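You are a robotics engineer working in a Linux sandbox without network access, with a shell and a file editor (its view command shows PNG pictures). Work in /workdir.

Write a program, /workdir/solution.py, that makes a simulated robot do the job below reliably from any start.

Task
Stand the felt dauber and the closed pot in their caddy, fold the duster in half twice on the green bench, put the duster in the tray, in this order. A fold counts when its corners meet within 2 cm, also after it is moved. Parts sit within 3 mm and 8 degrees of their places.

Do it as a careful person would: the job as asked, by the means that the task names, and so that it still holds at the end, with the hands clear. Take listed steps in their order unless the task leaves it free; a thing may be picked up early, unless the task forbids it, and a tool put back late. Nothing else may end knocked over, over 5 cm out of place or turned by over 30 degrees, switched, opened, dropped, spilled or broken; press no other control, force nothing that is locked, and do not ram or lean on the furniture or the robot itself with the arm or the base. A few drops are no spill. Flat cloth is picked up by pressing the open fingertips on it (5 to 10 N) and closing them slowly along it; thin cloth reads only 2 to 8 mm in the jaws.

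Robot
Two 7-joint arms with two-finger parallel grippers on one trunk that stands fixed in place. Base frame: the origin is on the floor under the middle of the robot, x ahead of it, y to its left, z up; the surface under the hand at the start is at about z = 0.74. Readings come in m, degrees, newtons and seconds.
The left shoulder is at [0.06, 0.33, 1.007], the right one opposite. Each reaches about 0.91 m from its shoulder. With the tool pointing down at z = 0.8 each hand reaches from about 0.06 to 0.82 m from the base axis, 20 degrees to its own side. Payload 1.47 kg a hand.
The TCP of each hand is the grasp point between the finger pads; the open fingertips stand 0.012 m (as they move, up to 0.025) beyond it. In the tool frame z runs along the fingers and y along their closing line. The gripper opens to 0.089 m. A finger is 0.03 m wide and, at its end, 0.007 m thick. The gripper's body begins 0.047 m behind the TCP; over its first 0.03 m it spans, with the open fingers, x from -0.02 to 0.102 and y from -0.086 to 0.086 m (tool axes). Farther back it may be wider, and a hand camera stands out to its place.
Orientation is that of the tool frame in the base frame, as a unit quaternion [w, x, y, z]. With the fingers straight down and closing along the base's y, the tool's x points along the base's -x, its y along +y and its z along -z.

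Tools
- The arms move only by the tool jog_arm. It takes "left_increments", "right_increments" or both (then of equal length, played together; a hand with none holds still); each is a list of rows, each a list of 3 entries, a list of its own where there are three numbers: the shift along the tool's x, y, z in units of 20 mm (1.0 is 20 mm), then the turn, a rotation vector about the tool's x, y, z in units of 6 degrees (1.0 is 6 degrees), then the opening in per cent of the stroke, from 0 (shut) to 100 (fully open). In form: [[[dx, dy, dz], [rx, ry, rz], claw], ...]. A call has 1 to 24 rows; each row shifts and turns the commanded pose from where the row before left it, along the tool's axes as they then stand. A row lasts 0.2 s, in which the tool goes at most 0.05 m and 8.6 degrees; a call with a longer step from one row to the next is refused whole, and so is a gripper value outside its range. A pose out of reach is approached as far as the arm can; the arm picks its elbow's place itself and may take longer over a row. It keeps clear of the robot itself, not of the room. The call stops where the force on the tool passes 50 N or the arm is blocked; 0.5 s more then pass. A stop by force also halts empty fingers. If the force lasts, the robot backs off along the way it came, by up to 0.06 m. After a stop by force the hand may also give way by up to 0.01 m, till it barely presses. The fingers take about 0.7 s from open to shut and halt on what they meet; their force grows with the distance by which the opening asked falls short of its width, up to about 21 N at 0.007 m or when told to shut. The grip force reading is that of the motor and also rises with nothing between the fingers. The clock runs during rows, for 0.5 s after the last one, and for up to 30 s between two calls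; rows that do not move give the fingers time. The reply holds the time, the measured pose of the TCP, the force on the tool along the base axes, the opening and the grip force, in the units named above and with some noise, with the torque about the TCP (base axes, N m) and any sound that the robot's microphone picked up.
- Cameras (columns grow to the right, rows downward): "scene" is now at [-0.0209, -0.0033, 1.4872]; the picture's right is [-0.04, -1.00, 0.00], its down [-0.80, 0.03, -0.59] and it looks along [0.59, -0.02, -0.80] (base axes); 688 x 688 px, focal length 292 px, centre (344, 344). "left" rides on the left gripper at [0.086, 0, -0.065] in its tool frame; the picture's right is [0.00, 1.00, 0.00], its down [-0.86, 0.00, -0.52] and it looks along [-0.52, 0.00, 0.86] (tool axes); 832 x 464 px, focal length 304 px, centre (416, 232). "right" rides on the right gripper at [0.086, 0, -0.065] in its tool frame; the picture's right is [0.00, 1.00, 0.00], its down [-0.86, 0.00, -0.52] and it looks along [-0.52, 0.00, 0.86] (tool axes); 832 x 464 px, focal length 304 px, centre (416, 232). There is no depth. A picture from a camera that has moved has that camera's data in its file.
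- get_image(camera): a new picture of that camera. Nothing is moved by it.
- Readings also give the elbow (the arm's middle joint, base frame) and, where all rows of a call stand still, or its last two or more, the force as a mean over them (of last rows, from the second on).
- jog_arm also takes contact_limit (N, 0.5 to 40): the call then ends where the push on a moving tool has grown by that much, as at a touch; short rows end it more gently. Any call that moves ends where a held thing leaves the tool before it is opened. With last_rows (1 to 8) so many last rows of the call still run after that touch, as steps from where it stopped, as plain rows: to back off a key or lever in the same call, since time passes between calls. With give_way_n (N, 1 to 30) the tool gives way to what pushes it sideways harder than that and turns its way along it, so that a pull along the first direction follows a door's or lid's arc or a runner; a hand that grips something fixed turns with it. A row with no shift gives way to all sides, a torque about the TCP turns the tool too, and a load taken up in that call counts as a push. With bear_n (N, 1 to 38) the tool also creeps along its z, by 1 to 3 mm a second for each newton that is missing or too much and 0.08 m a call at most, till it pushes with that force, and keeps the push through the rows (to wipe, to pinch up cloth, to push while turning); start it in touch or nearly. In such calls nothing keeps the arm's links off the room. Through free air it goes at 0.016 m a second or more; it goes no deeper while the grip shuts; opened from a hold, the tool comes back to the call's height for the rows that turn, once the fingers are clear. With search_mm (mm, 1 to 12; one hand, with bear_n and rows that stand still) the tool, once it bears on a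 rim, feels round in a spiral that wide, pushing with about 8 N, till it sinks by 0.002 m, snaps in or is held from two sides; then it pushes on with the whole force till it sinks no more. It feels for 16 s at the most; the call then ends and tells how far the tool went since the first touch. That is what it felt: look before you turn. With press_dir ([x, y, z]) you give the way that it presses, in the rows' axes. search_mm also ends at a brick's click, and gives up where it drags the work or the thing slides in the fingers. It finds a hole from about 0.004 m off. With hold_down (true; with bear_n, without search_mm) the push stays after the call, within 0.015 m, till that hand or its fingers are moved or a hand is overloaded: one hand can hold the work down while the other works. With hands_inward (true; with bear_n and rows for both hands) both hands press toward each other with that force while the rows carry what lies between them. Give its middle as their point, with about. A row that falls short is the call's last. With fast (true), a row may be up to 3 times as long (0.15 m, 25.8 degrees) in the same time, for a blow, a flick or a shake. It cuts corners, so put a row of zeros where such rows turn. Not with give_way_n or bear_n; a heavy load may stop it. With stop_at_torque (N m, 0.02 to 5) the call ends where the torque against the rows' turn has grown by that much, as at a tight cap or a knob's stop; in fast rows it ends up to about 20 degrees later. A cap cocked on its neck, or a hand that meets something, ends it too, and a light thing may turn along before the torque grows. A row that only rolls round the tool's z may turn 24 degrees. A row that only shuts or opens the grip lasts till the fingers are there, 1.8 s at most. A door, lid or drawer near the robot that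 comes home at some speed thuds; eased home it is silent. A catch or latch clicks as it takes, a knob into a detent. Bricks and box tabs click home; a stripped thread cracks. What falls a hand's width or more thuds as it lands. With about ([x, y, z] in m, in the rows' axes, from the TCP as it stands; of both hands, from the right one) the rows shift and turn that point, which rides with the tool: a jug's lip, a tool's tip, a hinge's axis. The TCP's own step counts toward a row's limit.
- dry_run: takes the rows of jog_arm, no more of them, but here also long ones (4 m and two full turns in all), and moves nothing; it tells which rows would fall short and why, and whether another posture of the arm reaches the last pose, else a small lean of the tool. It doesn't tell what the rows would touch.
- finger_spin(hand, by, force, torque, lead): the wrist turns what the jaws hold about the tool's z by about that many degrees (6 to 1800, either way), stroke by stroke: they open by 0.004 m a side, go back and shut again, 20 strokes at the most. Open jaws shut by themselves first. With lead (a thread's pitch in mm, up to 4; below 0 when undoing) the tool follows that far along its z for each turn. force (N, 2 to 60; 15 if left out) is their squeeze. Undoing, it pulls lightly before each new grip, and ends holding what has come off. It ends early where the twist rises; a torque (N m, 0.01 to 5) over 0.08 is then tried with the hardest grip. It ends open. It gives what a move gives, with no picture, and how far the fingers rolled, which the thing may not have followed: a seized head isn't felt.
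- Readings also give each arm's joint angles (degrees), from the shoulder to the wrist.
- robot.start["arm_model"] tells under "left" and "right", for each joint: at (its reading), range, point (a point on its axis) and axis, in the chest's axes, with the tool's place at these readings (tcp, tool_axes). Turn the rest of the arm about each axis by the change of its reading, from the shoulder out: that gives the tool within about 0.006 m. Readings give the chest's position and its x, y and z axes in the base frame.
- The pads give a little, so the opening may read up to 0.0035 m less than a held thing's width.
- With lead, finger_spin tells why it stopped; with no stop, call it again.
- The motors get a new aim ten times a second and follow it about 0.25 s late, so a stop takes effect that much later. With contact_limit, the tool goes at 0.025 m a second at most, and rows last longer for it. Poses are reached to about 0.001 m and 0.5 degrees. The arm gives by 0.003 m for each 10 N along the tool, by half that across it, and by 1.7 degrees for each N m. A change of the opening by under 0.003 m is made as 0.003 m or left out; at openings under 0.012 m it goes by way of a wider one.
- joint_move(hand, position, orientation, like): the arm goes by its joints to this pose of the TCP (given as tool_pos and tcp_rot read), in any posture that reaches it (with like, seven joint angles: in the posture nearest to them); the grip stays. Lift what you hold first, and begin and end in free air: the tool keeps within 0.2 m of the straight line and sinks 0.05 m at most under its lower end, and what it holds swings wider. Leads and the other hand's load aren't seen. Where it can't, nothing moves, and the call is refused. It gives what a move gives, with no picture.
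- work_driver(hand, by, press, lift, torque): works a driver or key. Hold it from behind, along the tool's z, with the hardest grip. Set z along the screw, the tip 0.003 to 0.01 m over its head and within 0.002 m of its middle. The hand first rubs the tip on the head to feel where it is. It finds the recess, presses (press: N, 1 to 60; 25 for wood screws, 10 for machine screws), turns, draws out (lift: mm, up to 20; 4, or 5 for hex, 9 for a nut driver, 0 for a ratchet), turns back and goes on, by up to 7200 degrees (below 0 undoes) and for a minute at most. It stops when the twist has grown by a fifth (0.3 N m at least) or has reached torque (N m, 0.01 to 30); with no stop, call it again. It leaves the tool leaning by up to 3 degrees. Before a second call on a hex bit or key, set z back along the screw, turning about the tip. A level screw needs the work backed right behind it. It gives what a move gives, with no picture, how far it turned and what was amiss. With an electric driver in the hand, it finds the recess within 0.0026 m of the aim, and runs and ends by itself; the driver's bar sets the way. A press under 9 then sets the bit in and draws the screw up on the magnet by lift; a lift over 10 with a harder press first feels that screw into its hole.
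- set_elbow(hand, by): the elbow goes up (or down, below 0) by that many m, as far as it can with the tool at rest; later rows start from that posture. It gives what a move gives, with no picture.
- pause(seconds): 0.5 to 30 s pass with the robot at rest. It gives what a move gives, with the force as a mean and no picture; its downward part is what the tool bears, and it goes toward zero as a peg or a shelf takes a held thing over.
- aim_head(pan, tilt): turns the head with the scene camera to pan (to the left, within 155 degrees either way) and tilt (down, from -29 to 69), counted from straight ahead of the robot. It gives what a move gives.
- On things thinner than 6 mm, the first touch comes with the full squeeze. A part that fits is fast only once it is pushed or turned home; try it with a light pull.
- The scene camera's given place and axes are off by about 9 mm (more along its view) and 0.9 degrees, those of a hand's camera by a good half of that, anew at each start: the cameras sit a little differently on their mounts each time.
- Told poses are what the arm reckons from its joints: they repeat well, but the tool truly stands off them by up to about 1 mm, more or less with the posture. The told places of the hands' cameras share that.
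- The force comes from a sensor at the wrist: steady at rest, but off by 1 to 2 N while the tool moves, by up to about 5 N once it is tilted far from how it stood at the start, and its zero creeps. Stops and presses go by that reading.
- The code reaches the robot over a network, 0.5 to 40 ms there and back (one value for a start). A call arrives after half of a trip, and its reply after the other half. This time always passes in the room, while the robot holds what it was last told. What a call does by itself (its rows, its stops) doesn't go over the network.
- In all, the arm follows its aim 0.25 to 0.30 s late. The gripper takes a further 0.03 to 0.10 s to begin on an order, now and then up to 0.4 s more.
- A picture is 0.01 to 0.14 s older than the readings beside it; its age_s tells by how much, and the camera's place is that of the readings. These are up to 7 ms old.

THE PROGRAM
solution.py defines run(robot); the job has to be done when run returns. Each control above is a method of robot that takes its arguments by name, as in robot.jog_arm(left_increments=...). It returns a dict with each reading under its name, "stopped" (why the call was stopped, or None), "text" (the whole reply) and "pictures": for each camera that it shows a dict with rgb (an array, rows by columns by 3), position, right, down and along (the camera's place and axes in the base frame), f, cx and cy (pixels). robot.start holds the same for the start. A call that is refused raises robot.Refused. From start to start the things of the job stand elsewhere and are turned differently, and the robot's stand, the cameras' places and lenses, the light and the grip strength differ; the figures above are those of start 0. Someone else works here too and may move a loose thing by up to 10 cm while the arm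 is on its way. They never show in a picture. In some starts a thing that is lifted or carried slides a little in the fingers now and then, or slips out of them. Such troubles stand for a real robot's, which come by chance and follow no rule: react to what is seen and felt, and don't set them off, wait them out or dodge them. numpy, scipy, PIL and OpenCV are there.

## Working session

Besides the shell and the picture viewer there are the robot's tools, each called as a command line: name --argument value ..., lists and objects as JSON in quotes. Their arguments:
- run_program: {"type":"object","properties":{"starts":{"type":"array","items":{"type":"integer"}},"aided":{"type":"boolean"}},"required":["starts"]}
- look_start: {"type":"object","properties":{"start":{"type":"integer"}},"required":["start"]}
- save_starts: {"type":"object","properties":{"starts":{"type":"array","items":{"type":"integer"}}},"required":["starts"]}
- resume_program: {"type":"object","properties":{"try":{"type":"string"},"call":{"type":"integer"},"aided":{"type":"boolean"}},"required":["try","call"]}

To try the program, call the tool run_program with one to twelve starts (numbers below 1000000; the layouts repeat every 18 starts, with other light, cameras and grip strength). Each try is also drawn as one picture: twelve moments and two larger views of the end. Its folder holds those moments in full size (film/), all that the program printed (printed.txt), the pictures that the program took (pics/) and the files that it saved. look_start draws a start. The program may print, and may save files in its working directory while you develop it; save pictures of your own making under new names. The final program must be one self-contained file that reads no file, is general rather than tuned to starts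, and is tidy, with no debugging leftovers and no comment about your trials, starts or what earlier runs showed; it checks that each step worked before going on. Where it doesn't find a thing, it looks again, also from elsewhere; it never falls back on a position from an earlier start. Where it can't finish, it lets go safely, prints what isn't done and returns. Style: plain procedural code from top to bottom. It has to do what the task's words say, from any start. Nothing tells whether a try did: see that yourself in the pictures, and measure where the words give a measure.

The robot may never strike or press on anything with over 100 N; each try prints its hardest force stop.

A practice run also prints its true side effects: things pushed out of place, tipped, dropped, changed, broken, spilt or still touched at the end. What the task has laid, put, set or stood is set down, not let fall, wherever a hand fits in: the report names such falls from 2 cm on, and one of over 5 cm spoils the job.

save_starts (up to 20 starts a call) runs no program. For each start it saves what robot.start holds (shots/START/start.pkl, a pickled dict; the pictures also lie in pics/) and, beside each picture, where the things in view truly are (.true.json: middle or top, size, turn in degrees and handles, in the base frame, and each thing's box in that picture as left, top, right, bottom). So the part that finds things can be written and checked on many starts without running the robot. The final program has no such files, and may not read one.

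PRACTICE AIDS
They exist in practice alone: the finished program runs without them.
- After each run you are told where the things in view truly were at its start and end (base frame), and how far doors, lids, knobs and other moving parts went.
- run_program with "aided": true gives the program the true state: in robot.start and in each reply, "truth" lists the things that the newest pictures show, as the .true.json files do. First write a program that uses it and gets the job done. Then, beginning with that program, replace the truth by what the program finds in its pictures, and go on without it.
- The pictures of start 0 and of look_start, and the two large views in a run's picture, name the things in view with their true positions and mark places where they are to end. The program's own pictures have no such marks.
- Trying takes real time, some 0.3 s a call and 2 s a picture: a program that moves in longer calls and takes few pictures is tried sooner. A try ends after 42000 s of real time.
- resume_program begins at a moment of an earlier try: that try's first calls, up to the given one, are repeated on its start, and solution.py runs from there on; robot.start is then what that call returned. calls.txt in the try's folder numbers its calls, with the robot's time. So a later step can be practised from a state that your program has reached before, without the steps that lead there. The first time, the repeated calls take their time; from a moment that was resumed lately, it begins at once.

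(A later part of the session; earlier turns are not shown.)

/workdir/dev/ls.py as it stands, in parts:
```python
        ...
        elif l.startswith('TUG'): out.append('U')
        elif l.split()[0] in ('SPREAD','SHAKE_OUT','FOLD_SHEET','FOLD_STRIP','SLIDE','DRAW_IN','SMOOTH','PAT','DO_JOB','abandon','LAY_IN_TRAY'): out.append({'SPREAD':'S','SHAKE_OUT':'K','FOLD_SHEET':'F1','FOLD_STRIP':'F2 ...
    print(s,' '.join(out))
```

run_program --starts '[138,139,140,141,142,143,144,145,146,147,150,153]' --aided true

```text
start 138: the program ran to its end; ended at 1343 s after 714 calls; force stops 0; side effects: none; picture: runs/131_start138/film.png
truly, at the start (base frame, m): caddy middle [0.362, -0.191, 0.748], turned -90.0 degrees; turned pot middle [0.374, -0.062, 0.759], turned 154.0 degrees; turned lid middle [0.27, -0.208, 0.756], turned 119.0 degrees; felt dauber middle [0.294, -0.285, 0.767], turned 69.0 degrees; duster middle [0.426, 0.143, 0.76], its own corners [[0.452, 0.2, 0.741], [0.522, 0.138, 0.761], [0.326, 0.075, 0.741], [0.396, 0.222, 0.741]], 27% lying open; green bench top [0.54, -0.32, 0.74], turned 180.0 degrees; tray top [0.554, -0.215, 0.745], turned -93.0 degrees; maple pillar middle [0.312, -0.373, 0.822], turned -90.0 degrees; maple pillar middle [0.312, -0.421, 0.822], turned -90.0 degrees; maple pillar middle [0.312, -0.469, 0.822], turned -90.0 degrees; red candle middle [0.258, -0.373, 0.78], turned -90.0 degrees; tray middle [0.554, -0.215, 0.755], turned -93.0 degrees; red candle middle [0.258, -0.421, 0.78], turned -90.0 degrees; vane wheel middle [0.478, -0.43, 0.763], turned -90.0 degrees; maple pillar middle [0.312, -0.517, 0.822], turned -90.0 degrees; pillar rack middle [0.285, -0.445, 0.752], turned -90.0 degrees
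truly, at the end (base frame, m): caddy middle [0.362, -0.191, 0.748], turned -90.0 degrees; turned pot middle [0.363, -0.162, 0.763], turned 154.0 degrees; turned lid middle [0.363, -0.163, 0.79], turned 119.0 degrees; felt dauber middle [0.363, -0.233, 0.771], turned 69.0 degrees; duster middle [0.411, 0.09, 0.742], its own corners [[0.556, -0.065, 0.741], [0.338, -0.051, 0.744], [0.337, 0.243, 0.752], [0.553, 0.231, 0.751]], 84% lying open; green bench top [0.54, -0.32, 0.74], turned 180.0 degrees; tray top [0.554, -0.215, 0.745], turned -93.0 degrees; maple pillar middle [0.312, -0.517, 0.822], turned -90.0 degrees; maple pillar middle [0.312, -0.469, 0.822], turned -90.0 degrees; maple pillar middle [0.312, -0.421, 0.822], turned -90.0 degrees; red tape gun middle [0.404, 0.45, 0.769], turned 0.0 degrees; pyramid base middle [0.445, -0.64, 0.755], turned -90.0 degrees; maple pillar middle [0.312, -0.373, 0.822], turned -90.0 degrees; postal carton back wall middle [0.38, 0.65, 0.751], turned to 178.0 degrees (shut 90.0, open 0.0); turned tree middle [0.258, -0.596, 0.783], turned -90.0 degrees; postal carton back top flap middle [0.469, 0.65, 0.751], turned to 0.0 degrees (shut 90.0, open 0.0)
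truly, parts that move: postal carton right wall turns from 90 (shut) to 0 (open) degrees: 2 at the start, 2 to 2 on the way, 2 at the end; postal carton back wall turns from 90 (shut) to 0 (open) degrees: 178 at the start, 178 to 178 on the way, 178 at the end; postal carton back top flap turns from 90 (shut) to 0 (open) degrees: 0 at the start, 0 to 0 on the way, 0 at the end; postal carton back bottom flap turns from 90 (shut) to 0 (open) degrees: 0 at the start, 0 to 0 on the way, 0 at the end; postal carton left wall turns from 90 (shut) to 0 (open) degrees: 2 at the start, 2 to 2 on the way, 2 at the end; postal carton left top flap turns from 90 (shut) to 0 (open) degrees: 0 at the start, 0 to 0 on the way, 0 at the end; postal carton left bottom flap turns from 90 (shut) to 0 (open) degrees: 0 at the start, 0 to 0 on the way, 0 at the end
Not done: time.

start 139: the program ran to its end; ended at 657 s after 372 calls; force stops 0; side effects: none; picture: runs/131_start139/film.png
truly, at the start (base frame, m): caddy middle [0.362, -0.254, 0.748], turned -96.0 degrees; turned pot middle [0.344, -0.103, 0.759], turned 115.0 degrees; turned lid middle [0.254, -0.158, 0.756], turned -43.0 degrees; felt dauber middle [0.276, -0.243, 0.767], turned -179.0 degrees; duster middle [0.339, 0.118, 0.756], its own corners [[0.386, 0.133, 0.741], [0.436, 0.072, 0.763], [0.235, 0.087, 0.741], [0.288, 0.209, 0.741]], 29% lying open; green bench top [0.54, -0.32, 0.74], turned 180.0 degrees; tray top [0.554, -0.174, 0.745], turned -108.0 degrees; maple pillar middle [0.312, -0.421, 0.822], turned -90.0 degrees; maple pillar middle [0.312, -0.469, 0.822], turned -90.0 degrees; maple pillar middle [0.312, -0.373, 0.822], turned -90.0 degrees; vane wheel middle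 [0.478, -0.43, 0.763], turned -90.0 degrees; maple pillar middle [0.312, -0.517, 0.822], turned -90.0 degrees; pillar rack middle [0.285, -0.445, 0.752], turned -90.0 degrees; red candle middle [0.258, -0.373, 0.78], turned -90.0 degrees; pyramid base middle [0.445, -0.64, 0.755], turned -90.0 degrees; tray middle [0.554, -0.174, 0.755], turned -108.0 degrees
truly, at the end (base frame, m): caddy middle [0.363, -0.254, 0.748], turned -97.0 degrees; turned pot middle [0.367, -0.227, 0.763], turned 116.0 degrees; turned lid middle [0.367, -0.227, 0.79], turned -43.0 degrees; felt dauber middle [0.358, -0.298, 0.771], turned -180.0 degrees; duster middle [0.557, -0.174, 0.748], its own corners [[0.647, -0.137, 0.751], [0.654, -0.126, 0.746], [0.648, -0.128, 0.751], [0.652, -0.131, 0.751]], 26% lying open; green bench top [0.54, -0.32, 0.74], turned 180.0 degrees; tray top [0.554, -0.174, 0.745], turned -108.0 degrees; maple pillar middle [0.312, -0.517, 0.822], turned -90.0 degrees; maple pillar middle [0.312, -0.469, 0.822], turned -90.0 degrees; maple pillar middle [0.312, -0.421, 0.822], turned -90.0 degrees; red tape gun middle [0.404, 0.45, 0.769], turned 0.0 degrees; pyramid base middle [0.445, -0.64, 0.755], turned -90.0 degrees; maple pillar middle [0.312, -0.373, 0.822], turned -90.0 degrees; postal carton right wall middle [0.38, 0.62, 0.744], turned to 2.0 degrees (shut 90.0, open 0.0); postal carton back wall middle [0.38, 0.65, 0.751], turned to 178.0 degrees (shut 90.0, open 0.0); turned tree middle [0.258, -0.596, 0.783], turned -90.0 degrees
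truly, parts that move: postal carton right wall turns from 90 (shut) to 0 (open) degrees: 2 at the start, 2 to 2 on the way, 2 at the end; postal carton back wall turns from 90 (shut) to 0 (open) degrees: 178 at the start, 178 to 178 on the way, 178 at the end; postal carton back top flap turns from 90 (shut) to 0 (open) degrees: 0 at the start, 0 to 0 on the way, 0 at the end; postal carton right bottom flap turns from 90 (shut) to 0 (open) degrees: -0 at the start, -0 to -0 on the way, -0 at the end; postal carton back bottom flap turns from 90 (shut) to 0 (open) degrees: 0 at the start, 0 to 0 on the way, 0 at the end; postal carton left wall turns from 90 (shut) to 0 (open) degrees: 2 at the start, 2 to 2 on the way, 2 at the end; postal carton left top flap turns from 90 (shut) to 0 (open) degrees: 0 at the start, 0 to 0 on the way, 0 at the end
Done.

start 140: the program ran to its end; ended at 1262 s after 657 calls; force stops 0; side effects: none; picture: runs/131_start140/film.png
truly, at the start (base frame, m): caddy middle [0.379, -0.198, 0.748], turned -100.0 degrees; turned pot middle [0.334, -0.01, 0.759], turned 93.0 degrees; turned lid middle [0.229, -0.037, 0.756], turned -78.0 degrees; felt dauber middle [0.291, -0.254, 0.767], turned 161.0 degrees; duster middle [0.383, 0.165, 0.756], its own corners [[0.423, 0.178, 0.741], [0.479, 0.126, 0.767], [0.268, 0.14, 0.741], [0.371, 0.252, 0.741]], 28% lying open; green bench top [0.54, -0.27, 0.74], turned 180.0 degrees; tray top [0.576, -0.152, 0.745], turned -98.0 degrees; maple pillar middle [0.312, -0.323, 0.822], turned -90.0 degrees; maple pillar middle [0.312, -0.371, 0.822], turned -90.0 degrees; maple pillar middle [0.312, -0.419, 0.822], turned -90.0 degrees; red candle middle [0.258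, -0.323, 0.78], turned -90.0 degrees; vane wheel middle [0.478, -0.38, 0.763], turned -90.0 degrees; maple pillar middle [0.312, -0.467, 0.822], turned -90.0 degrees; red candle middle [0.258, -0.371, 0.78], turned -90.0 degrees; tray middle [0.576, -0.152, 0.755], turned -98.0 degrees; pillar rack middle [0.285, -0.395, 0.752], turned -90.0 degrees
truly, at the end (base frame, m): caddy middle [0.379, -0.197, 0.748], turned -100.0 degrees; turned pot middle [0.383, -0.169, 0.763], turned 93.0 degrees; turned lid middle [0.384, -0.169, 0.79], turned -78.0 degrees; felt dauber middle [0.371, -0.239, 0.771], turned 160.0 degrees; duster middle [0.577, -0.145, 0.749], its own corners [[0.66, -0.081, 0.751], [0.654, -0.084, 0.748], [0.66, -0.091, 0.752], [0.648, -0.086, 0.749]], 25% lying open; green bench top [0.54, -0.27, 0.74], turned 180.0 degrees; tray top [0.576, -0.152, 0.745], turned -98.0 degrees; maple pillar middle [0.312, -0.467, 0.822], turned -90.0 degrees; red tape gun middle [0.404, 0.5, 0.769], turned 0.0 degrees; maple pillar middle [0.312, -0.419, 0.822], turned -90.0 degrees; pyramid base middle [0.445, -0.59, 0.755], turned -90.0 degrees; fan shaft middle [0.258, -0.734, 0.825], turned -90.0 degrees; turned tree middle [0.258, -0.546, 0.783], turned -90.0 degrees; turned tree middle [0.258, -0.593, 0.783], turned -90.0 degrees; maple pillar middle [0.312, -0.371, 0.822], turned -90.0 degrees; turned tree middle [0.258, -0.64, 0.783], turned -90.0 degrees
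truly, parts that move: postal carton right wall turns from 90 (shut) to 0 (open) degrees: 2 at the start, 2 to 2 on the way, 2 at the end; postal carton back wall turns from 90 (shut) to 0 (open) degrees: 178 at the start, 178 to 178 on the way, 178 at the end; postal carton back top flap turns from 90 (shut) to 0 (open) degrees: 0 at the start, 0 to 0 on the way, 0 at the end; postal carton back bottom flap turns from 90 (shut) to 0 (open) degrees: 0 at the start, 0 to 0 on the way, 0 at the end; postal carton left wall turns from 90 (shut) to 0 (open) degrees: 2 at the start, 2 to 2 on the way, 2 at the end
Done.

start 141: the program ran to its end; ended at 1222 s after 639 calls; force stops 0; side effects: none; picture: runs/131_start141/film.png
truly, at the start (base frame, m): caddy middle [0.438, -0.146, 0.748], turned -92.0 degrees; turned pot middle [0.386, 0.039, 0.759], turned -133.0 degrees; turned lid middle [0.35, -0.149, 0.756], turned -88.0 degrees; felt dauber middle [0.357, -0.258, 0.767], turned -164.0 degrees; duster middle [0.46, 0.248, 0.757], its own corners [[0.49, 0.302, 0.741], [0.559, 0.223, 0.763], [0.369, 0.167, 0.741], [0.426, 0.317, 0.741]], 28% lying open; green bench top [0.64, -0.27, 0.74], turned 180.0 degrees; tray top [0.633, -0.104, 0.745], turned -96.0 degrees; maple pillar middle [0.412, -0.323, 0.822], turned -90.0 degrees; maple pillar middle [0.412, -0.371, 0.822], turned -90.0 degrees; red candle middle [0.358, -0.323, 0.78], turned -90.0 degrees; maple pillar middle [0.412, -0.419, 0.822], turned -90.0 degrees; red candle middle [0.358, -0.371, 0.78], turned -90.0 degrees; maple pillar middle [0.412, -0.467, 0.822], turned -90.0 degrees; red candle middle [0.358, -0.419, 0.78], turned -90.0 degrees; pillar rack middle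 [0.385, -0.395, 0.752], turned -90.0 degrees; tray middle [0.633, -0.104, 0.755], turned -96.0 degrees
truly, at the end (base frame, m): caddy middle [0.439, -0.145, 0.748], turned -92.0 degrees; turned pot middle [0.439, -0.117, 0.763], turned -133.0 degrees; turned lid middle [0.439, -0.117, 0.79], turned -88.0 degrees; felt dauber middle [0.437, -0.188, 0.771], turned -165.0 degrees; duster middle [0.636, -0.105, 0.75], its own corners [[0.716, -0.054, 0.746], [0.714, -0.025, 0.75], [0.722, -0.038, 0.75], [0.711, -0.056, 0.745]], 27% lying open; green bench top [0.64, -0.27, 0.74], turned 180.0 degrees; tray top [0.633, -0.104, 0.745], turned -96.0 degrees; maple pillar middle [0.412, -0.467, 0.822], turned -90.0 degrees; fan shaft middle [0.358, -0.734, 0.825], turned -90.0 degrees; maple pillar middle [0.412, -0.419, 0.822], turned -90.0 degrees; turned tree middle [0.358, -0.546, 0.783], turned -90.0 degrees; turned tree middle [0.358, -0.593, 0.783], turned -90.0 degrees; turned tree middle [0.358, -0.64, 0.783], turned -90.0 degrees; red candle middle [0.358, -0.467, 0.78], turned -90.0 degrees; maple pillar middle [0.412, -0.371, 0.822], turned -90.0 degrees; turned tree middle [0.358, -0.687, 0.783], turned -90.0 degrees
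truly, parts that move: postal carton right bottom flap turns from 90 (shut) to 0 (open) degrees: -0 at the start, -0 to -0 on the way, -0 at the end; postal carton right wall turns from 90 (shut) to 0 (open) degrees: 2 at the start, 2 to 2 on the way, 2 at the end; postal carton back bottom flap turns from 90 (shut) to 0 (open) degrees: 0 at the start, 0 to 0 on the way, 0 at the end; postal carton back wall turns from 90 (shut) to 0 (open) degrees: 178 at the start, 178 to 178 on the way, 178 at the end; postal carton back top flap turns from 90 (shut) to 0 (open) degrees: 0 at the start, 0 to 0 on the way, 0 at the end; postal carton front bottom flap turns from 90 (shut) to 0 (open) degrees: 0 at the start, 0 to 0 on the way, 0 at the end; postal carton left bottom flap turns from 90 (shut) to 0 (open) degrees: 0 at the start, 0 to 0 on the way, 0 at the end
Done.

start 142: the program ran to its end; ended at 1347 s after 678 calls; force stops 0; side effects: none; picture: runs/131_start142/film.png
truly, at the start (base frame, m): caddy middle [0.443, -0.146, 0.748], turned -100.0 degrees; turned pot middle [0.346, -0.168, 0.759], turned 165.0 degrees; turned lid middle [0.419, -0.015, 0.756], turned 44.0 degrees; felt dauber middle [0.394, -0.253, 0.767], turned -131.0 degrees; duster middle [0.442, 0.207, 0.754], its own corners [[0.511, 0.195, 0.742], [0.531, 0.154, 0.761], [0.318, 0.185, 0.741], [0.442, 0.3, 0.741]], 30% lying open; green bench top [0.64, -0.27, 0.74], turned 180.0 degrees; tray top [0.642, -0.118, 0.745], turned -76.0 degrees; maple pillar middle [0.412, -0.323, 0.822], turned -90.0 degrees; maple pillar middle [0.412, -0.371, 0.822], turned -90.0 degrees; maple pillar middle [0.412, -0.419, 0.822], turned -90.0 degrees; red candle middle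 [0.358, -0.323, 0.78], turned -90.0 degrees; red candle middle [0.358, -0.371, 0.78], turned -90.0 degrees; maple pillar middle [0.412, -0.467, 0.822], turned -90.0 degrees; red candle middle [0.358, -0.419, 0.78], turned -90.0 degrees; pillar rack middle [0.385, -0.395, 0.752], turned -90.0 degrees; red candle middle [0.358, -0.467, 0.78], turned -90.0 degrees
truly, at the end (base frame, m): caddy middle [0.431, -0.147, 0.748], turned -94.0 degrees; turned pot middle [0.434, -0.118, 0.763], turned 169.0 degrees; turned lid middle [0.434, -0.118, 0.79], turned 44.0 degrees; felt dauber middle [0.428, -0.19, 0.771], turned -125.0 degrees; duster middle [0.399, 0.192, 0.742], its own corners [[0.47, 0.029, 0.741], [0.477, 0.046, 0.746], [0.466, 0.353, 0.743], [0.472, 0.345, 0.743]], 49% lying open; green bench top [0.64, -0.27, 0.74], turned 180.0 degrees; tray top [0.642, -0.118, 0.745], turned -76.0 degrees; maple pillar middle [0.412, -0.467, 0.822], turned -90.0 degrees; fan shaft middle [0.358, -0.734, 0.825], turned -90.0 degrees; maple pillar middle [0.412, -0.419, 0.822], turned -90.0 degrees; turned tree middle [0.358, -0.546, 0.783], turned -90.0 degrees; turned tree middle [0.358, -0.593, 0.783], turned -90.0 degrees; turned tree middle [0.358, -0.64, 0.783], turned -90.0 degrees; red candle middle [0.358, -0.467, 0.78], turned -90.0 degrees; maple pillar middle [0.412, -0.371, 0.822], turned -90.0 degrees; turned tree middle [0.358, -0.687, 0.783], turned -90.0 degrees
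truly, parts that move: postal carton back bottom flap turns from 90 (shut) to 0 (open) degrees: 0 at the start, 0 to 0 on the way, 0 at the end; postal carton back wall turns from 90 (shut) to 0 (open) degrees: 178 at the start, 178 to 178 on the way, 178 at the end; postal carton back top flap turns from 90 (shut) to 0 (open) degrees: 0 at the start, 0 to 0 on the way, 0 at the end; postal carton front bottom flap turns from 90 (shut) to 0 (open) degrees: 0 at the start, 0 to 0 on the way, 0 at the end; postal carton left bottom flap turns from 90 (shut) to 0 (open) degrees: 0 at the start, 0 to 0 on the way, 0 at the end
Not done: time.

start 143: the program ran to its end; ended at 1325 s after 673 calls; force stops 0; side effects: none; picture: runs/131_start143/film.png
truly, at the start (base frame, m): caddy middle [0.446, -0.238, 0.748], turned -93.0 degrees; turned pot middle [0.414, -0.117, 0.759], turned -85.0 degrees; turned lid middle [0.338, -0.058, 0.756], turned 94.0 degrees; felt dauber middle [0.444, -0.362, 0.767], turned -46.0 degrees; duster middle [0.421, 0.124, 0.755], its own corners [[0.469, 0.142, 0.741], [0.524, 0.085, 0.765], [0.32, 0.093, 0.742], [0.384, 0.208, 0.741]], 28% lying open; green bench top [0.64, -0.37, 0.74], turned 180.0 degrees; tray top [0.646, -0.225, 0.745], turned -66.0 degrees; maple pillar middle [0.412, -0.423, 0.822], turned -90.0 degrees; maple pillar middle [0.412, -0.471, 0.822], turned -90.0 degrees; red candle middle [0.358, -0.423, 0.78], turned -90.0 degrees; maple pillar middle [0.412, -0.519, 0.822], turned -90.0 degrees; red candle middle [0.358, -0.471, 0.78], turned -90.0 degrees; red candle middle [0.358, -0.519, 0.78], turned -90.0 degrees; pillar rack middle [0.385, -0.495, 0.752], turned -90.0 degrees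; maple pillar middle [0.412, -0.567, 0.822], turned -90.0 degrees; red candle middle [0.358, -0.567, 0.78], turned -90.0 degrees
truly, at the end (base frame, m): caddy middle [0.445, -0.237, 0.748], turned -92.0 degrees; turned pot middle [0.446, -0.21, 0.763], turned -83.0 degrees; turned lid middle [0.446, -0.21, 0.79], turned 95.0 degrees; felt dauber middle [0.444, -0.28, 0.771], turned -47.0 degrees; duster middle [0.409, 0.19, 0.743], its own corners [[0.474, 0.272, 0.747], [0.477, 0.263, 0.747], [0.48, 0.267, 0.741], [0.484, 0.262, 0.742]], 26% lying open; green bench top [0.64, -0.37, 0.74], turned 180.0 degrees; tray top [0.646, -0.225, 0.745], turned -66.0 degrees; maple pillar middle [0.412, -0.567, 0.822], turned -90.0 degrees; maple pillar middle [0.412, -0.519, 0.822], turned -90.0 degrees; maple pillar middle [0.412, -0.471, 0.822], turned -90.0 degrees; maple pillar middle [0.412, -0.423, 0.822], turned -90.0 degrees; red candle middle [0.358, -0.567, 0.78], turned -90.0 degrees; red candle middle [0.358, -0.519, 0.78], turned -90.0 degrees; turned tree middle [0.358, -0.646, 0.783], turned -90.0 degrees; red candle middle [0.358, -0.471, 0.78], turned -90.0 degrees; postal carton back bottom flap middle [0.391, 0.6, 0.751], turned to 0.0 degrees (shut 90.0, open 0.0)
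truly, parts that move: postal carton right bottom flap turns from 90 (shut) to 0 (open) degrees: -0 at the start, -0 to -0 on the way, -0 at the end; postal carton right wall turns from 90 (shut) to 0 (open) degrees: 2 at the start, 2 to 2 on the way, 2 at the end; postal carton back bottom flap turns from 90 (shut) to 0 (open) degrees: 0 at the start, 0 to 0 on the way, 0 at the end; postal carton back wall turns from 90 (shut) to 0 (open) degrees: 178 at the start, 178 to 178 on the way, 178 at the end; postal carton back top flap turns from 90 (shut) to 0 (open) degrees: 0 at the start, 0 to 0 on the way, 0 at the end; postal carton front bottom flap turns from 90 (shut) to 0 (open) degrees: 0 at the start, 0 to 0 on the way, 0 at the end; postal carton left bottom flap turns from 90 (shut) to 0 (open) degrees: 0 at the start, 0 to 0 on the way, 0 at the end; postal carton left wall turns from 90 (shut) to 0 (open) degrees: 2 at the start, 2 to 2 on the way, 2 at the end
Not done: time.

start 144: the program ran to its end; ended at 1316 s after 690 calls; force stops 0; side effects: none; picture: runs/131_start144/film.png
truly, at the start (base frame, m): caddy middle [0.496, -0.263, 0.748], turned -86.0 degrees; turned pot middle [0.501, -0.103, 0.759], turned -87.0 degrees; turned lid middle [0.41, -0.083, 0.756], turned -51.0 degrees; felt dauber middle [0.403, -0.231, 0.767], turned -127.0 degrees; duster middle [0.547, 0.089, 0.759], its own corners [[0.579, 0.126, 0.743], [0.646, 0.093, 0.761], [0.447, 0.03, 0.741], [0.511, 0.157, 0.744]], 25% lying open; green bench top [0.69, -0.37, 0.74], turned 180.0 degrees; tray top [0.69, -0.236, 0.745], turned -115.0 degrees; maple pillar middle [0.462, -0.423, 0.822], turned -90.0 degrees; maple pillar middle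 [0.462, -0.471, 0.822], turned -90.0 degrees; red candle middle [0.408, -0.423, 0.78], turned -90.0 degrees; red candle middle [0.408, -0.471, 0.78], turned -90.0 degrees; maple pillar middle [0.462, -0.519, 0.822], turned -90.0 degrees; red candle middle [0.408, -0.519, 0.78], turned -90.0 degrees; pillar rack middle [0.435, -0.495, 0.752], turned -90.0 degrees; maple pillar middle [0.462, -0.567, 0.822], turned -90.0 degrees; red tape gun middle [0.554, 0.4, 0.769], turned 0.0 degrees
truly, at the end (base frame, m): caddy middle [0.497, -0.264, 0.748], turned -87.0 degrees; turned pot middle [0.496, -0.235, 0.763], turned -89.0 degrees; turned lid middle [0.497, -0.235, 0.79], turned -54.0 degrees; felt dauber middle [0.5, -0.306, 0.771], turned -127.0 degrees; duster middle [0.518, 0.087, 0.742], its own corners [[0.364, -0.07, 0.744], [0.672, -0.068, 0.741], [0.667, 0.245, 0.741], [0.369, 0.228, 0.757]], 98% lying open; green bench top [0.69, -0.37, 0.74], turned 180.0 degrees; tray top [0.69, -0.236, 0.745], turned -115.0 degrees; maple pillar middle [0.462, -0.567, 0.822], turned -90.0 degrees; maple pillar middle [0.462, -0.519, 0.822], turned -90.0 degrees; maple pillar middle [0.462, -0.471, 0.822], turned -90.0 degrees; maple pillar middle [0.462, -0.423, 0.822], turned -90.0 degrees; red candle middle [0.408, -0.567, 0.78], turned -90.0 degrees; red candle middle [0.408, -0.519, 0.78], turned -90.0 degrees; turned tree middle [0.408, -0.646, 0.783], turned -90.0 degrees; red candle middle [0.408, -0.471, 0.78], turned -90.0 degrees; turned tree middle [0.408, -0.693, 0.783], turned -90.0 degrees
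truly, parts that move: postal carton right bottom flap turns from 90 (shut) to 0 (open) degrees: -0 at the start, -0 to -0 on the way, -0 at the end; postal carton back bottom flap turns from 90 (shut) to 0 (open) degrees: 0 at the start, 0 to 0 on the way, 0 at the end; postal carton right wall turns from 90 (shut) to 0 (open) degrees: 2 at the start, 2 to 2 on the way, 2 at the end; postal carton back wall turns from 90 (shut) to 0 (open) degrees: 178 at the start, 178 to 178 on the way, 178 at the end; postal carton back top flap turns from 90 (shut) to 0 (open) degrees: 0 at the start, 0 to 0 on the way, 0 at the end; postal carton front bottom flap turns from 90 (shut) to 0 (open) degrees: 0 at the start, 0 to 0 on the way, 0 at the end; postal carton left bottom flap turns from 90 (shut) to 0 (open) degrees: 0 at the start, 0 to 0 on the way, 0 at the end; postal carton left wall turns from 90 (shut) to 0 (open) degrees: 2 at the start, 2 to 2 on the way, 2 at the end
Not done: time.

start 145: the program ran to its end; ended at 1327 s after 706 calls; force stops 0; side effects: none; picture: runs/131_start145/film.png
truly, at the start (base frame, m): caddy middle [0.397, -0.249, 0.748], turned -96.0 degrees; turned pot middle [0.304, -0.088, 0.759], turned -106.0 degrees; turned lid middle [0.295, -0.236, 0.756], turned -151.0 degrees; felt dauber middle [0.398, -0.358, 0.767], turned 32.0 degrees; duster middle [0.403, 0.031, 0.756], its own corners [[0.436, 0.053, 0.741], [0.491, -0.007, 0.764], [0.294, -0.011, 0.741], [0.383, 0.107, 0.741]], 26% lying open; green bench top [0.59, -0.37, 0.74], turned 180.0 degrees; tray top [0.581, -0.246, 0.745], turned -82.0 degrees; maple pillar middle [0.362, -0.423, 0.822], turned -90.0 degrees; maple pillar middle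 [0.362, -0.471, 0.822], turned -90.0 degrees; maple pillar middle [0.362, -0.519, 0.822], turned -90.0 degrees; red candle middle [0.308, -0.423, 0.78], turned -90.0 degrees; red candle middle [0.308, -0.471, 0.78], turned -90.0 degrees; maple pillar middle [0.362, -0.567, 0.822], turned -90.0 degrees; pillar rack middle [0.335, -0.495, 0.752], turned -90.0 degrees; red candle middle [0.308, -0.519, 0.78], turned -90.0 degrees; vane wheel middle [0.528, -0.48, 0.763], turned -90.0 degrees
truly, at the end (base frame, m): caddy middle [0.398, -0.25, 0.748], turned -96.0 degrees; turned pot middle [0.401, -0.222, 0.763], turned -106.0 degrees; turned lid middle [0.401, -0.222, 0.79], turned -150.0 degrees; felt dauber middle [0.394, -0.293, 0.771], turned 32.0 degrees; duster middle [0.456, 0.065, 0.741], its own corners [[0.611, -0.092, 0.744], [0.599, 0.207, 0.761], [0.303, 0.22, 0.745], [0.298, -0.087, 0.743]], 100% lying open; green bench top [0.59, -0.37, 0.74], turned 180.0 degrees; tray top [0.581, -0.246, 0.745], turned -82.0 degrees; maple pillar middle [0.362, -0.567, 0.822], turned -90.0 degrees; maple pillar middle [0.362, -0.519, 0.822], turned -90.0 degrees; maple pillar middle [0.362, -0.471, 0.822], turned -90.0 degrees; maple pillar middle [0.362, -0.423, 0.822], turned -90.0 degrees; red candle middle [0.308, -0.567, 0.78], turned -90.0 degrees; red candle middle [0.308, -0.519, 0.78], turned -90.0 degrees; postal carton back wall middle [0.43, 0.6, 0.751], turned to 178.0 degrees (shut 90.0, open 0.0); turned tree middle [0.308, -0.646, 0.783], turned -90.0 degrees; red candle middle [0.308, -0.471, 0.78], turned -90.0 degrees
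truly, parts that move: postal carton back wall turns from 90 (shut) to 0 (open) degrees: 178 at the start, 178 to 178 on the way, 178 at the end; postal carton back bottom flap turns from 90 (shut) to 0 (open) degrees: 0 at the start, 0 to 0 on the way, 0 at the end; postal carton back top flap turns from 90 (shut) to 0 (open) degrees: 0 at the start, 0 to 0 on the way, 0 at the end; postal carton front bottom flap turns from 90 (shut) to 0 (open) degrees: 0 at the start, 0 to 0 on the way, 0 at the end; postal carton left wall turns from 90 (shut) to 0 (open) degrees: 2 at the start, 2 to 2 on the way, 2 at the end; postal carton left bottom flap turns from 90 (shut) to 0 (open) degrees: 0 at the start, 0 to 0 on the way, 0 at the end; postal carton left top flap turns from 90 (shut) to 0 (open) degrees: 0 at the start, 0 to 0 on the way, 0 at the end
Not done: time.

start 146: the program ran to its end; ended at 1327 s after 656 calls; force stops 0; side effects: none; picture: runs/131_start146/film.png
truly, at the start (base frame, m): caddy middle [0.46, -0.245, 0.748], turned -75.0 degrees; turned pot middle [0.45, -0.071, 0.759], turned 76.0 degrees; turned lid middle [0.348, -0.209, 0.756], turned -109.0 degrees; felt dauber middle [0.335, -0.069, 0.767], turned -178.0 degrees; duster middle [0.507, 0.125, 0.756], its own corners [[0.525, 0.175, 0.741], [0.609, 0.163, 0.755], [0.42, 0.036, 0.741], [0.459, 0.19, 0.741]], 27% lying open; green bench top [0.64, -0.32, 0.74], turned 180.0 degrees; tray top [0.649, -0.207, 0.745], turned -81.0 degrees; maple pillar middle [0.412, -0.373, 0.822], turned -90.0 degrees; maple pillar middle [0.412, -0.421, 0.822], turned -90.0 degrees; red candle middle [0.358, -0.373, 0.78], turned -90.0 degrees; maple pillar middle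 [0.412, -0.469, 0.822], turned -90.0 degrees; red candle middle [0.358, -0.421, 0.78], turned -90.0 degrees; pillar rack middle [0.385, -0.445, 0.752], turned -90.0 degrees; red candle middle [0.358, -0.469, 0.78], turned -90.0 degrees; maple pillar middle [0.412, -0.517, 0.822], turned -90.0 degrees; tray middle [0.649, -0.207, 0.755], turned -81.0 degrees
truly, at the end (base frame, m): caddy middle [0.46, -0.244, 0.748], turned -75.0 degrees; turned pot middle [0.453, -0.217, 0.763], turned 78.0 degrees; turned lid middle [0.453, -0.216, 0.79], turned -108.0 degrees; felt dauber middle [0.471, -0.286, 0.771], turned -177.0 degrees; duster middle [0.621, 0.123, 0.743], its own corners [[0.767, 0.265, 0.741], [0.534, 0.256, 0.742], [0.451, -0.018, 0.746], [0.763, -0.044, 0.745]], 93% lying open; green bench top [0.64, -0.32, 0.74], turned 180.0 degrees; tray top [0.649, -0.207, 0.745], turned -81.0 degrees; maple pillar middle [0.412, -0.517, 0.822], turned -90.0 degrees; maple pillar middle [0.412, -0.469, 0.822], turned -90.0 degrees; maple pillar middle [0.412, -0.421, 0.822], turned -90.0 degrees; turned tree middle [0.358, -0.596, 0.783], turned -90.0 degrees; red candle middle [0.358, -0.517, 0.78], turned -90.0 degrees; turned tree middle [0.358, -0.643, 0.783], turned -90.0 degrees; red candle middle [0.358, -0.469, 0.78], turned -90.0 degrees; maple pillar middle [0.412, -0.373, 0.822], turned -90.0 degrees; fan shaft middle [0.358, -0.784, 0.825], turned -90.0 degrees
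truly, parts that move: postal carton right bottom flap turns from 90 (shut) to 0 (open) degrees: -0 at the start, -0 to -0 on the way, -0 at the end; postal carton back bottom flap turns from 90 (shut) to 0 (open) degrees: 0 at the start, 0 to 0 on the way, 0 at the end; postal carton back wall turns from 90 (shut) to 0 (open) degrees: 178 at the start, 178 to 178 on the way, 178 at the end; postal carton back top flap turns from 90 (shut) to 0 (open) degrees: 0 at the start, 0 to 0 on the way, 0 at the end; postal carton front bottom flap turns from 90 (shut) to 0 (open) degrees: 0 at the start, 0 to 0 on the way, 0 at the end; postal carton left bottom flap turns from 90 (shut) to 0 (open) degrees: 0 at the start, 0 to 0 on the way, 0 at the end; postal carton left wall turns from 90 (shut) to 0 (open) degrees: 2 at the start, 2 to 2 on the way, 2 at the end; postal carton left top flap turns from 90 (shut) to 0 (open) degrees: 0 at the start, 0 to 0 on the way, 0 at the end
Not done: time.

start 147: the program ran to its end; ended at 1348 s after 653 calls; force stops 0; side effects: none; picture: runs/131_start147/film.png
truly, at the start (base frame, m): caddy middle [0.4, -0.1, 0.748], turned -90.0 degrees; turned pot middle [0.301, -0.05, 0.759], turned 38.0 degrees; turned lid middle [0.372, 0.063, 0.756], turned -110.0 degrees; felt dauber middle [0.384, -0.203, 0.767], turned 22.0 degrees; duster middle [0.463, 0.233, 0.756], its own corners [[0.508, 0.251, 0.741], [0.549, 0.168, 0.761], [0.335, 0.225, 0.741], [0.469, 0.322, 0.741]], 29% lying open; green bench top [0.59, -0.22, 0.74], turned 180.0 degrees; tray top [0.589, -0.086, 0.745], turned -80.0 degrees; maple pillar middle [0.362, -0.273, 0.822], turned -90.0 degrees; maple pillar middle [0.362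, -0.321, 0.822], turned -90.0 degrees; red candle middle [0.308, -0.273, 0.78], turned -90.0 degrees; maple pillar middle [0.362, -0.369, 0.822], turned -90.0 degrees; tray middle [0.589, -0.086, 0.755], turned -80.0 degrees; red candle middle [0.308, -0.321, 0.78], turned -90.0 degrees; vane wheel middle [0.528, -0.33, 0.763], turned -90.0 degrees; maple pillar middle [0.362, -0.417, 0.822], turned -90.0 degrees; pillar rack middle [0.335, -0.345, 0.752], turned -90.0 degrees
truly, at the end (base frame, m): caddy middle [0.401, -0.1, 0.748], turned -90.0 degrees; turned pot middle [0.401, -0.072, 0.763], turned 38.0 degrees; turned lid middle [0.402, -0.071, 0.79], turned -110.0 degrees; felt dauber middle [0.4, -0.143, 0.771], turned 20.0 degrees; duster middle [0.445, 0.243, 0.745], its own corners [[0.404, 0.409, 0.741], [0.586, 0.204, 0.741], [0.361, 0.094, 0.745], [0.403, 0.385, 0.767]], 47% lying open; green bench top [0.59, -0.22, 0.74], turned 180.0 degrees; tray top [0.589, -0.086, 0.745], turned -80.0 degrees; fan shaft middle [0.308, -0.684, 0.825], turned -90.0 degrees; maple pillar middle [0.362, -0.417, 0.822], turned -90.0 degrees; red tape gun middle [0.454, 0.55, 0.769], turned 0.0 degrees; turned tree middle [0.308, -0.543, 0.783], turned -90.0 degrees; turned tree middle [0.308, -0.59, 0.783], turned -90.0 degrees; turned tree middle [0.308, -0.496, 0.783], turned -90.0 degrees; turned tree middle [0.308, -0.637, 0.783], turned -90.0 degrees; maple pillar middle [0.362, -0.369, 0.822], turned -90.0 degrees; pyramid base middle [0.495, -0.54, 0.755], turned -90.0 degrees
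truly, parts that move: postal carton right wall turns from 90 (shut) to 0 (open) degrees: 2 at the start, 2 to 2 on the way, 2 at the end; postal carton right bottom flap turns from 90 (shut) to 0 (open) degrees: -0 at the start, -0 to -0 on the way, -0 at the end; postal carton back wall turns from 90 (shut) to 0 (open) degrees: 178 at the start, 178 to 178 on the way, 178 at the end; postal carton back bottom flap turns from 90 (shut) to 0 (open) degrees: 0 at the start, 0 to 0 on the way, 0 at the end; postal carton back top flap turns from 90 (shut) to 0 (open) degrees: 0 at the start, 0 to 0 on the way, 0 at the end
Not done: time.

start 150: the program ran to its end; ended at 614 s after 342 calls; force stops 0; side effects: none; picture: runs/131_start150/film.png
truly, at the start (base frame, m): caddy middle [0.502, -0.127, 0.748], turned -113.0 degrees; turned pot middle [0.394, -0.167, 0.759], turned 98.0 degrees; turned lid middle [0.402, -0.294, 0.756], turned -164.0 degrees; felt dauber middle [0.409, -0.109, 0.767], turned 7.0 degrees; duster middle [0.532, 0.132, 0.764], its own corners [[0.552, 0.165, 0.74], [0.623, 0.13, 0.757], [0.443, 0.057, 0.742], [0.479, 0.193, 0.741]], 25% lying open; green bench top [0.69, -0.32, 0.74], turned 180.0 degrees; tray top [0.704, -0.176, 0.745], turned -94.0 degrees; maple pillar middle [0.462, -0.373, 0.822], turned -90.0 degrees; maple pillar middle [0.462, -0.421, 0.822], turned -90.0 degrees; red candle middle [0.408, -0.373, 0.78], turned -90.0 degrees; red tape gun middle [0.554, 0.45, 0.769], turned 0.0 degrees; maple pillar middle [0.462, -0.469, 0.822], turned -90.0 degrees; red candle middle [0.408, -0.421, 0.78], turned -90.0 degrees; red candle middle [0.408, -0.469, 0.78], turned -90.0 degrees;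 maple pillar middle [0.462, -0.517, 0.822], turned -90.0 degrees; pillar rack middle [0.435, -0.445, 0.752], turned -90.0 degrees
truly, at the end (base frame, m): caddy middle [0.502, -0.126, 0.748], turned -113.0 degrees; turned pot middle [0.514, -0.1, 0.763], turned 98.0 degrees; turned lid middle [0.514, -0.099, 0.79], turned -164.0 degrees; felt dauber middle [0.485, -0.165, 0.771], turned 8.0 degrees; duster middle [0.706, -0.174, 0.748], its own corners [[0.787, -0.093, 0.755], [0.776, -0.118, 0.746], [0.776, -0.117, 0.747], [0.79, -0.088, 0.746]], 29% lying open; green bench top [0.69, -0.32, 0.74], turned 180.0 degrees; tray top [0.704, -0.176, 0.745], turned -94.0 degrees; maple pillar middle [0.462, -0.517, 0.822], turned -90.0 degrees; maple pillar middle [0.462, -0.469, 0.822], turned -90.0 degrees; maple pillar middle [0.462, -0.421, 0.822], turned -90.0 degrees; turned tree middle [0.408, -0.596, 0.783], turned -90.0 degrees; red candle middle [0.408, -0.517, 0.78], turned -90.0 degrees; turned tree middle [0.408, -0.643, 0.783], turned -90.0 degrees; red candle middle [0.408, -0.469, 0.78], turned -90.0 degrees; fan shaft middle [0.408, -0.784, 0.825], turned -90.0 degrees; maple pillar middle [0.462, -0.373, 0.822], turned -90.0 degrees
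truly, parts that move: postal carton right bottom flap turns from 90 (shut) to 0 (open) degrees: -0 at the start, -0 to -0 on the way, -0 at the end; postal carton back bottom flap turns from 90 (shut) to 0 (open) degrees: 0 at the start, 0 to 0 on the way, 0 at the end; postal carton right wall turns from 90 (shut) to 0 (open) degrees: 2 at the start, 2 to 2 on the way, 2 at the end; postal carton back wall turns from 90 (shut) to 0 (open) degrees: 178 at the start, 178 to 178 on the way, 178 at the end; postal carton back top flap turns from 90 (shut) to 0 (open) degrees: 0 at the start, 0 to 0 on the way, 0 at the end; postal carton front bottom flap turns from 90 (shut) to 0 (open) degrees: 0 at the start, 0 to 0 on the way, 0 at the end; postal carton left bottom flap turns from 90 (shut) to 0 (open) degrees: 0 at the start, 0 to 0 on the way, 0 at the end
Done.

start 153: the program ran to its end; ended at 521 s after 294 calls; force stops 0; side effects: none; picture: runs/131_start153/film.png
truly, at the start (base frame, m): caddy middle [0.55, -0.15, 0.748], turned -90.0 degrees; turned pot middle [0.454, -0.072, 0.759], turned 52.0 degrees; turned lid middle [0.629, 0.04, 0.756], turned -150.0 degrees; felt dauber middle [0.463, -0.21, 0.767], turned 125.0 degrees; duster middle [0.57, 0.161, 0.759], its own corners [[0.598, 0.208, 0.743], [0.664, 0.144, 0.766], [0.479, 0.098, 0.741], [0.52, 0.249, 0.743]], 28% lying open; green bench top [0.74, -0.27, 0.74], turned -180.0 degrees; tray top [0.726, -0.149, 0.745], turned -101.0 degrees; maple pillar middle [0.512, -0.323, 0.822], turned -90.0 degrees; red candle middle [0.458, -0.323, 0.78], turned -90.0 degrees; maple pillar middle [0.512, -0.371, 0.822], turned -90.0 degrees; red candle middle [0.458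, -0.371, 0.78], turned -90.0 degrees; maple pillar middle [0.512, -0.419, 0.822], turned -90.0 degrees; red candle middle [0.458, -0.419, 0.78], turned -90.0 degrees; pillar rack middle [0.485, -0.395, 0.752], turned -90.0 degrees; maple pillar middle [0.512, -0.467, 0.822], turned -90.0 degrees; red candle middle [0.458, -0.467, 0.78], turned -90.0 degrees
truly, at the end (base frame, m): caddy middle [0.55, -0.152, 0.748], turned -89.0 degrees; turned pot middle [0.551, -0.123, 0.763], turned 52.0 degrees; turned lid middle [0.551, -0.123, 0.79], turned -149.0 degrees; felt dauber middle [0.551, -0.194, 0.771], turned 125.0 degrees; duster middle [0.729, -0.143, 0.749], its own corners [[0.818, -0.089, 0.749], [0.815, -0.088, 0.746], [0.814, -0.09, 0.747], [0.819, -0.084, 0.748]], 25% lying open; green bench top [0.74, -0.27, 0.74], turned -180.0 degrees; tray top [0.726, -0.149, 0.745], turned -101.0 degrees; fan shaft middle [0.458, -0.734, 0.825], turned -90.0 degrees; maple pillar middle [0.512, -0.467, 0.822], turned -90.0 degrees; turned tree middle [0.458, -0.546, 0.783], turned -90.0 degrees; turned tree middle [0.458, -0.593, 0.783], turned -90.0 degrees; turned tree middle [0.458, -0.64, 0.783], turned -90.0 degrees; maple pillar middle [0.512, -0.419, 0.822], turned -90.0 degrees; red candle middle [0.458, -0.467, 0.78], turned -90.0 degrees; turned tree middle [0.458, -0.687, 0.783], turned -90.0 degrees; tree rack middle [0.458, -0.64, 0.765], turned -90.0 degrees
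truly, parts that move: postal carton right bottom flap turns from 90 (shut) to 0 (open) degrees: -0 at the start, -0 to -0 on the way, -0 at the end; postal carton back bottom flap turns from 90 (shut) to 0 (open) degrees: 0 at the start, 0 to 0 on the way, 0 at the end; postal carton back wall turns from 90 (shut) to 0 (open) degrees: 178 at the start, 178 to 178 on the way, 178 at the end; postal carton back top flap turns from 90 (shut) to 0 (open) degrees: 0 at the start, 0 to 0 on the way, 0 at the end; postal carton front bottom flap turns from 90 (shut) to 0 (open) degrees: 0 at the start, 0 to 0 on the way, 0 at the end
Done.
```

```bash
cd /workdir/runs; for d in 131_*; do echo "== $d"; grep -E "STAG|^t[0-9]* [A-Z_]{4,}|pinch_edge|Error" $d/log.txt | grep -v STOW | grep -v "  STOP" | sed -E 's/^t([0-9]+) FOLD_SHEET/\n\1 F1/; s/^t[0-9]+ +//; s/SPREAD/S/; s/TUG/t/; s/FOLD_STRIP/F2/; s/pinch_edge True/pe/; s/SHAKE_OUT/SH/; s/ gap /g/; s/COMB */C/; s/STAG /E/; s/SLIDE/sl/; s/DRAW_IN/DRAW/; s/LAY_IN_TRAY/LAY/' | tr -s ' ' | awk '{printf "%s%s", ($0==""?"\n":""), $0 " "}' | tr -s ' '; echo; done
```

```text
== 131_start138
S S S 
 460 F1 pe d60 w4.2>4.2g9,22 F2 Cg9 E4 (1 4)g9 sl pe d50 w6.8>6.8g9 DRAW sl E19 (1 19)g21 Cg16 E16 (16 1)g16 Cg15 E13 (5 12)g15 LAY False SH S S S S OVER S S 
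== 131_start139
S S S 
 377 F1 pe d60 w8.4>8.4g6,11 F2 Cg24 E23 (-9 22)g24 Cg15 E13 (-6 11)g15 sl pe d50 w2.8>2.8g14 DRAW sl E30 (-3 30)g29 Cg18 E18 (0 18)g18 Cg14 E13 (4 12)g14 LAY True DO_JOB 
== 131_start140
S S 
 323 F1 pe d60 w11.5>11.5g7,9 F2 S S S S S OVER S S 
 1100 F1 pe d60 w3.2>3.2g8,37 F2 Cg14 E12 (-1 12)g14 sl pe d50 w5.1>5.1g14 DRAW sl E11 (-5 10)g13 LAY True DO_JOB 
== 131_start141
S S S S S SH S S S S S 
 1054 F1 pe d60 w6.4>6.4g21,30 F2 Cg51 E2 (0 -2)g51 sl pe d50 w2.9>2.9g52 DRAW sl E12 (-7 9)g32 LAY True DO_JOB 
== 131_start142
S S S S OVER S 
 760 F1 pe d60 w5.1>5.1g10,31 F2 Cg31 E28 (0 28)g30 Cg34 S S S S S S 
 1335 F1 
== 131_start143
S S S 
 375 F1 pe d60 w4.4>4.4g6,22 F2 Cg41 S S S SH S S S S S OVER S 
 1219 F1 pe d60 w3.6>3.6g12,16 F2 Cg16 E14 (-4 14)g16 Cg15 
== 131_start144
S S S 
 398 F1 pe d60 w10.5>10.5g7,12 F2 Cg12 E36 (7 35)g12 Cg10 S S S S OVER S S S 
== 131_start145
S S S S OVER S S S S S S 
== 131_start146
S S 
 270 F1 pe d60 w11.8>11.8g5,20 F2 S S S S S 
 666 F1 pe d60 w11.8>11.8g7,73 F2 S S S SH S S S S S 
== 131_start147
S S 
 284 F1 pe d60 w11.6>11.6g9,10 F2 S S 
 694 F1 pe d60 w10.8>10.8g2,10 F2 Cg20 E14 (10 11)g20 Cg16 E17 (-16 6)g16 Cg15 S S S SH S S S S 
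== 131_start150
S S S S 
 443 F1 pe d60 w9.7>9.7g8,25 F2 Cg45 E4 (2 -3)g45 sl pe d50 w3.2>3.2g44 DRAW sl E6 (4 5)g33 LAY True DO_JOB 
== 131_start153
S S S 
 357 F1 pe d60 w3.6>3.6g9,9 F2 Cg16 E9 (3 -8)g16 sl pe d50 w3.2>3.2g14 DRAW sl E4 (3 -3)g8 LAY True DO_JOB 
```

```bash
cd /workdir/dev; cat tl.py; for s in 141 150 142 143; do echo == $s; grep -E " T |pinch_edge" ../runs/131_start$s/log.txt | awk '/ T /{n++; printf "%d ", n-1} {print}' | grep -E "gap" | cut -c1-130 | head -9; done
```

```text
# tl.py RUN START:k,k-k ... chosen tiles of dbg.jpg
import sys,cv2,numpy as np
T=[]
for a in sys.argv[2:]:
    s,ks=a.split(':'); im=cv2.imread('/workdir/runs/%s_start%s/dbg.jpg'%(sys.argv[1],s))
    for part in ks.split(','):
        r=[int(v) for v in part.split('-')]
        for k in range(r[0],r[-1]+1):
            t=im[k//6*300:k//6*300+300,k%6*300:k%6*300+300].copy()
            if t.shape[0]==300 and t.any(): t=cv2.convertScaleAbs(t,alpha=1.25); cv2.putText(t,'%s:%d'%(s,k),(4,294),0,0.55,(0,255,255),1); T.append(t)
T+=[T[0]*0]*(-len(T)%6)
cv2.imwrite('/workdir/dev/v.jpg',np.vstack([np.hstack(T[i:i+6]) for i in range(0,len(T),6)]))
== 141
23 t1064 T A0.53 159x320 s3 gap 11,31 top 13 (483 353 1)(480 40 8)(477 32 1)(464 329 1)
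t1077  pinch_edge True d60 w6.4>6.4 gap 21,30
24 t1092 T A0.26 157x158 s20 gap 77 top 42 (483 345 1)(476 353 6)(469 277 16)(464 321 0)
25 t1123 T A0.29 160x178 s10 gap 51 top 28 (483 356 1)(485 374 4)(486 377 7)(465 331 0)
26 t1148 T A0.29 163x175 s10 gap 51 top 28 (746 161 1)(750 179 3)(752 181 6)(726 137 0)
t1169  pinch_edge True d50 w2.9>2.9 gap 52
27 t1186 T A0.30 167x176 s12 gap 31 top 41 (707 -52 6)(702 -24 11)(711 -35 9)(703 -54 5)
28 t1202 T A0.30 168x177 s10 gap 32 top 40 (716 -54 6)(714 -25 10)(722 -38 10)(711 -56 5)
== 150
8 t453 T A0.53 159x318 s8 gap 8,14 top 12 (524 -26 5)(525 288 1)(529 295 1)(531 -15 9)
t465  pinch_edge True d60 w9.7>9.7 gap 8,25
9 t483 T A0.23 142x156 s10 gap 63 top 48 (505 253 48)(526 280 1)(529 288 1)(512 281 3)
10 t513 T A0.29 162x176 s15 gap 45 top 18 (539 332 7)(530 288 1)(533 296 2)(543 326 1)
11 t540 T A0.30 162x177 s15 gap 44 top 16 (810 122 7)(799 80 1)(802 88 2)(815 116 1)
t565  pinch_edge True d50 w3.2>3.2 gap 44
12 t582 T A0.30 163x181 s11 gap 32 top 32 (775 -83 25)(769 -105 6)(769 -104 7)(775 -81 26)
13 t598 T A0.31 164x182 s12 gap 33 top 30 (787 -93 15)(776 -118 6)(776 -117 7)(790 -88 6)
== 142
16 t770 T A0.52 159x318 s8 gap 5,34 top 30 (475 348 1)(472 31 1)(467 33 2)(466 332 30)
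t783  pinch_edge True d60 w5.1>5.1 gap 10,31
17 t797 T A0.28 159x172 s16 gap 78 top 34 (475 341 1)(470 269 31)(465 287 16)(460 320 34)
18 t828 T A0.27 159x167 s9 gap 30 top 28 (478 355 1)(479 333 15)(455 348 19)(480 351 12)
== 143
6 t386 T A0.52 158x316 s5 gap 6,6 top 14 (477 -65 1)(477 249 1)(481 245 1)(482 -62 3)
t399  pinch_edge True d60 w4.4>4.4 gap 6,22
7 t414 T A0.26 159x163 s13 gap 75 top 51 (461 189 51)(477 243 1)(481 239 1)(467 201 48)
12 t606 T A0.26 158x162 s19 gap 43 top 38 (477 275 5)(482 273 1)(482 283 1)(456 307 1)
28 t1229 T A0.53 160x320 s6 gap 6,14 top 23 (476 -66 1)(477 -60 1)(474 254 1)(479 244 9)
t1242  pinch_edge True d60 w3.6>3.6 gap 12,16
29 t1258 T A0.27 157x167 s9 gap 41 top 34 (470 242 19)(472 212 24)(478 245 1)(483 235 4)
30 t1289 T A0.26 158x162 s4 gap 16 top 30 (474 271 9)(479 257 8)(480 269 1)(485 261 2)
```

```bash
cd /workdir/dev; python3 tl.py 131 141:22-25,27-28 150:7-10,12-13 142:15-19 143:5-8
```

```text
(no output)
```

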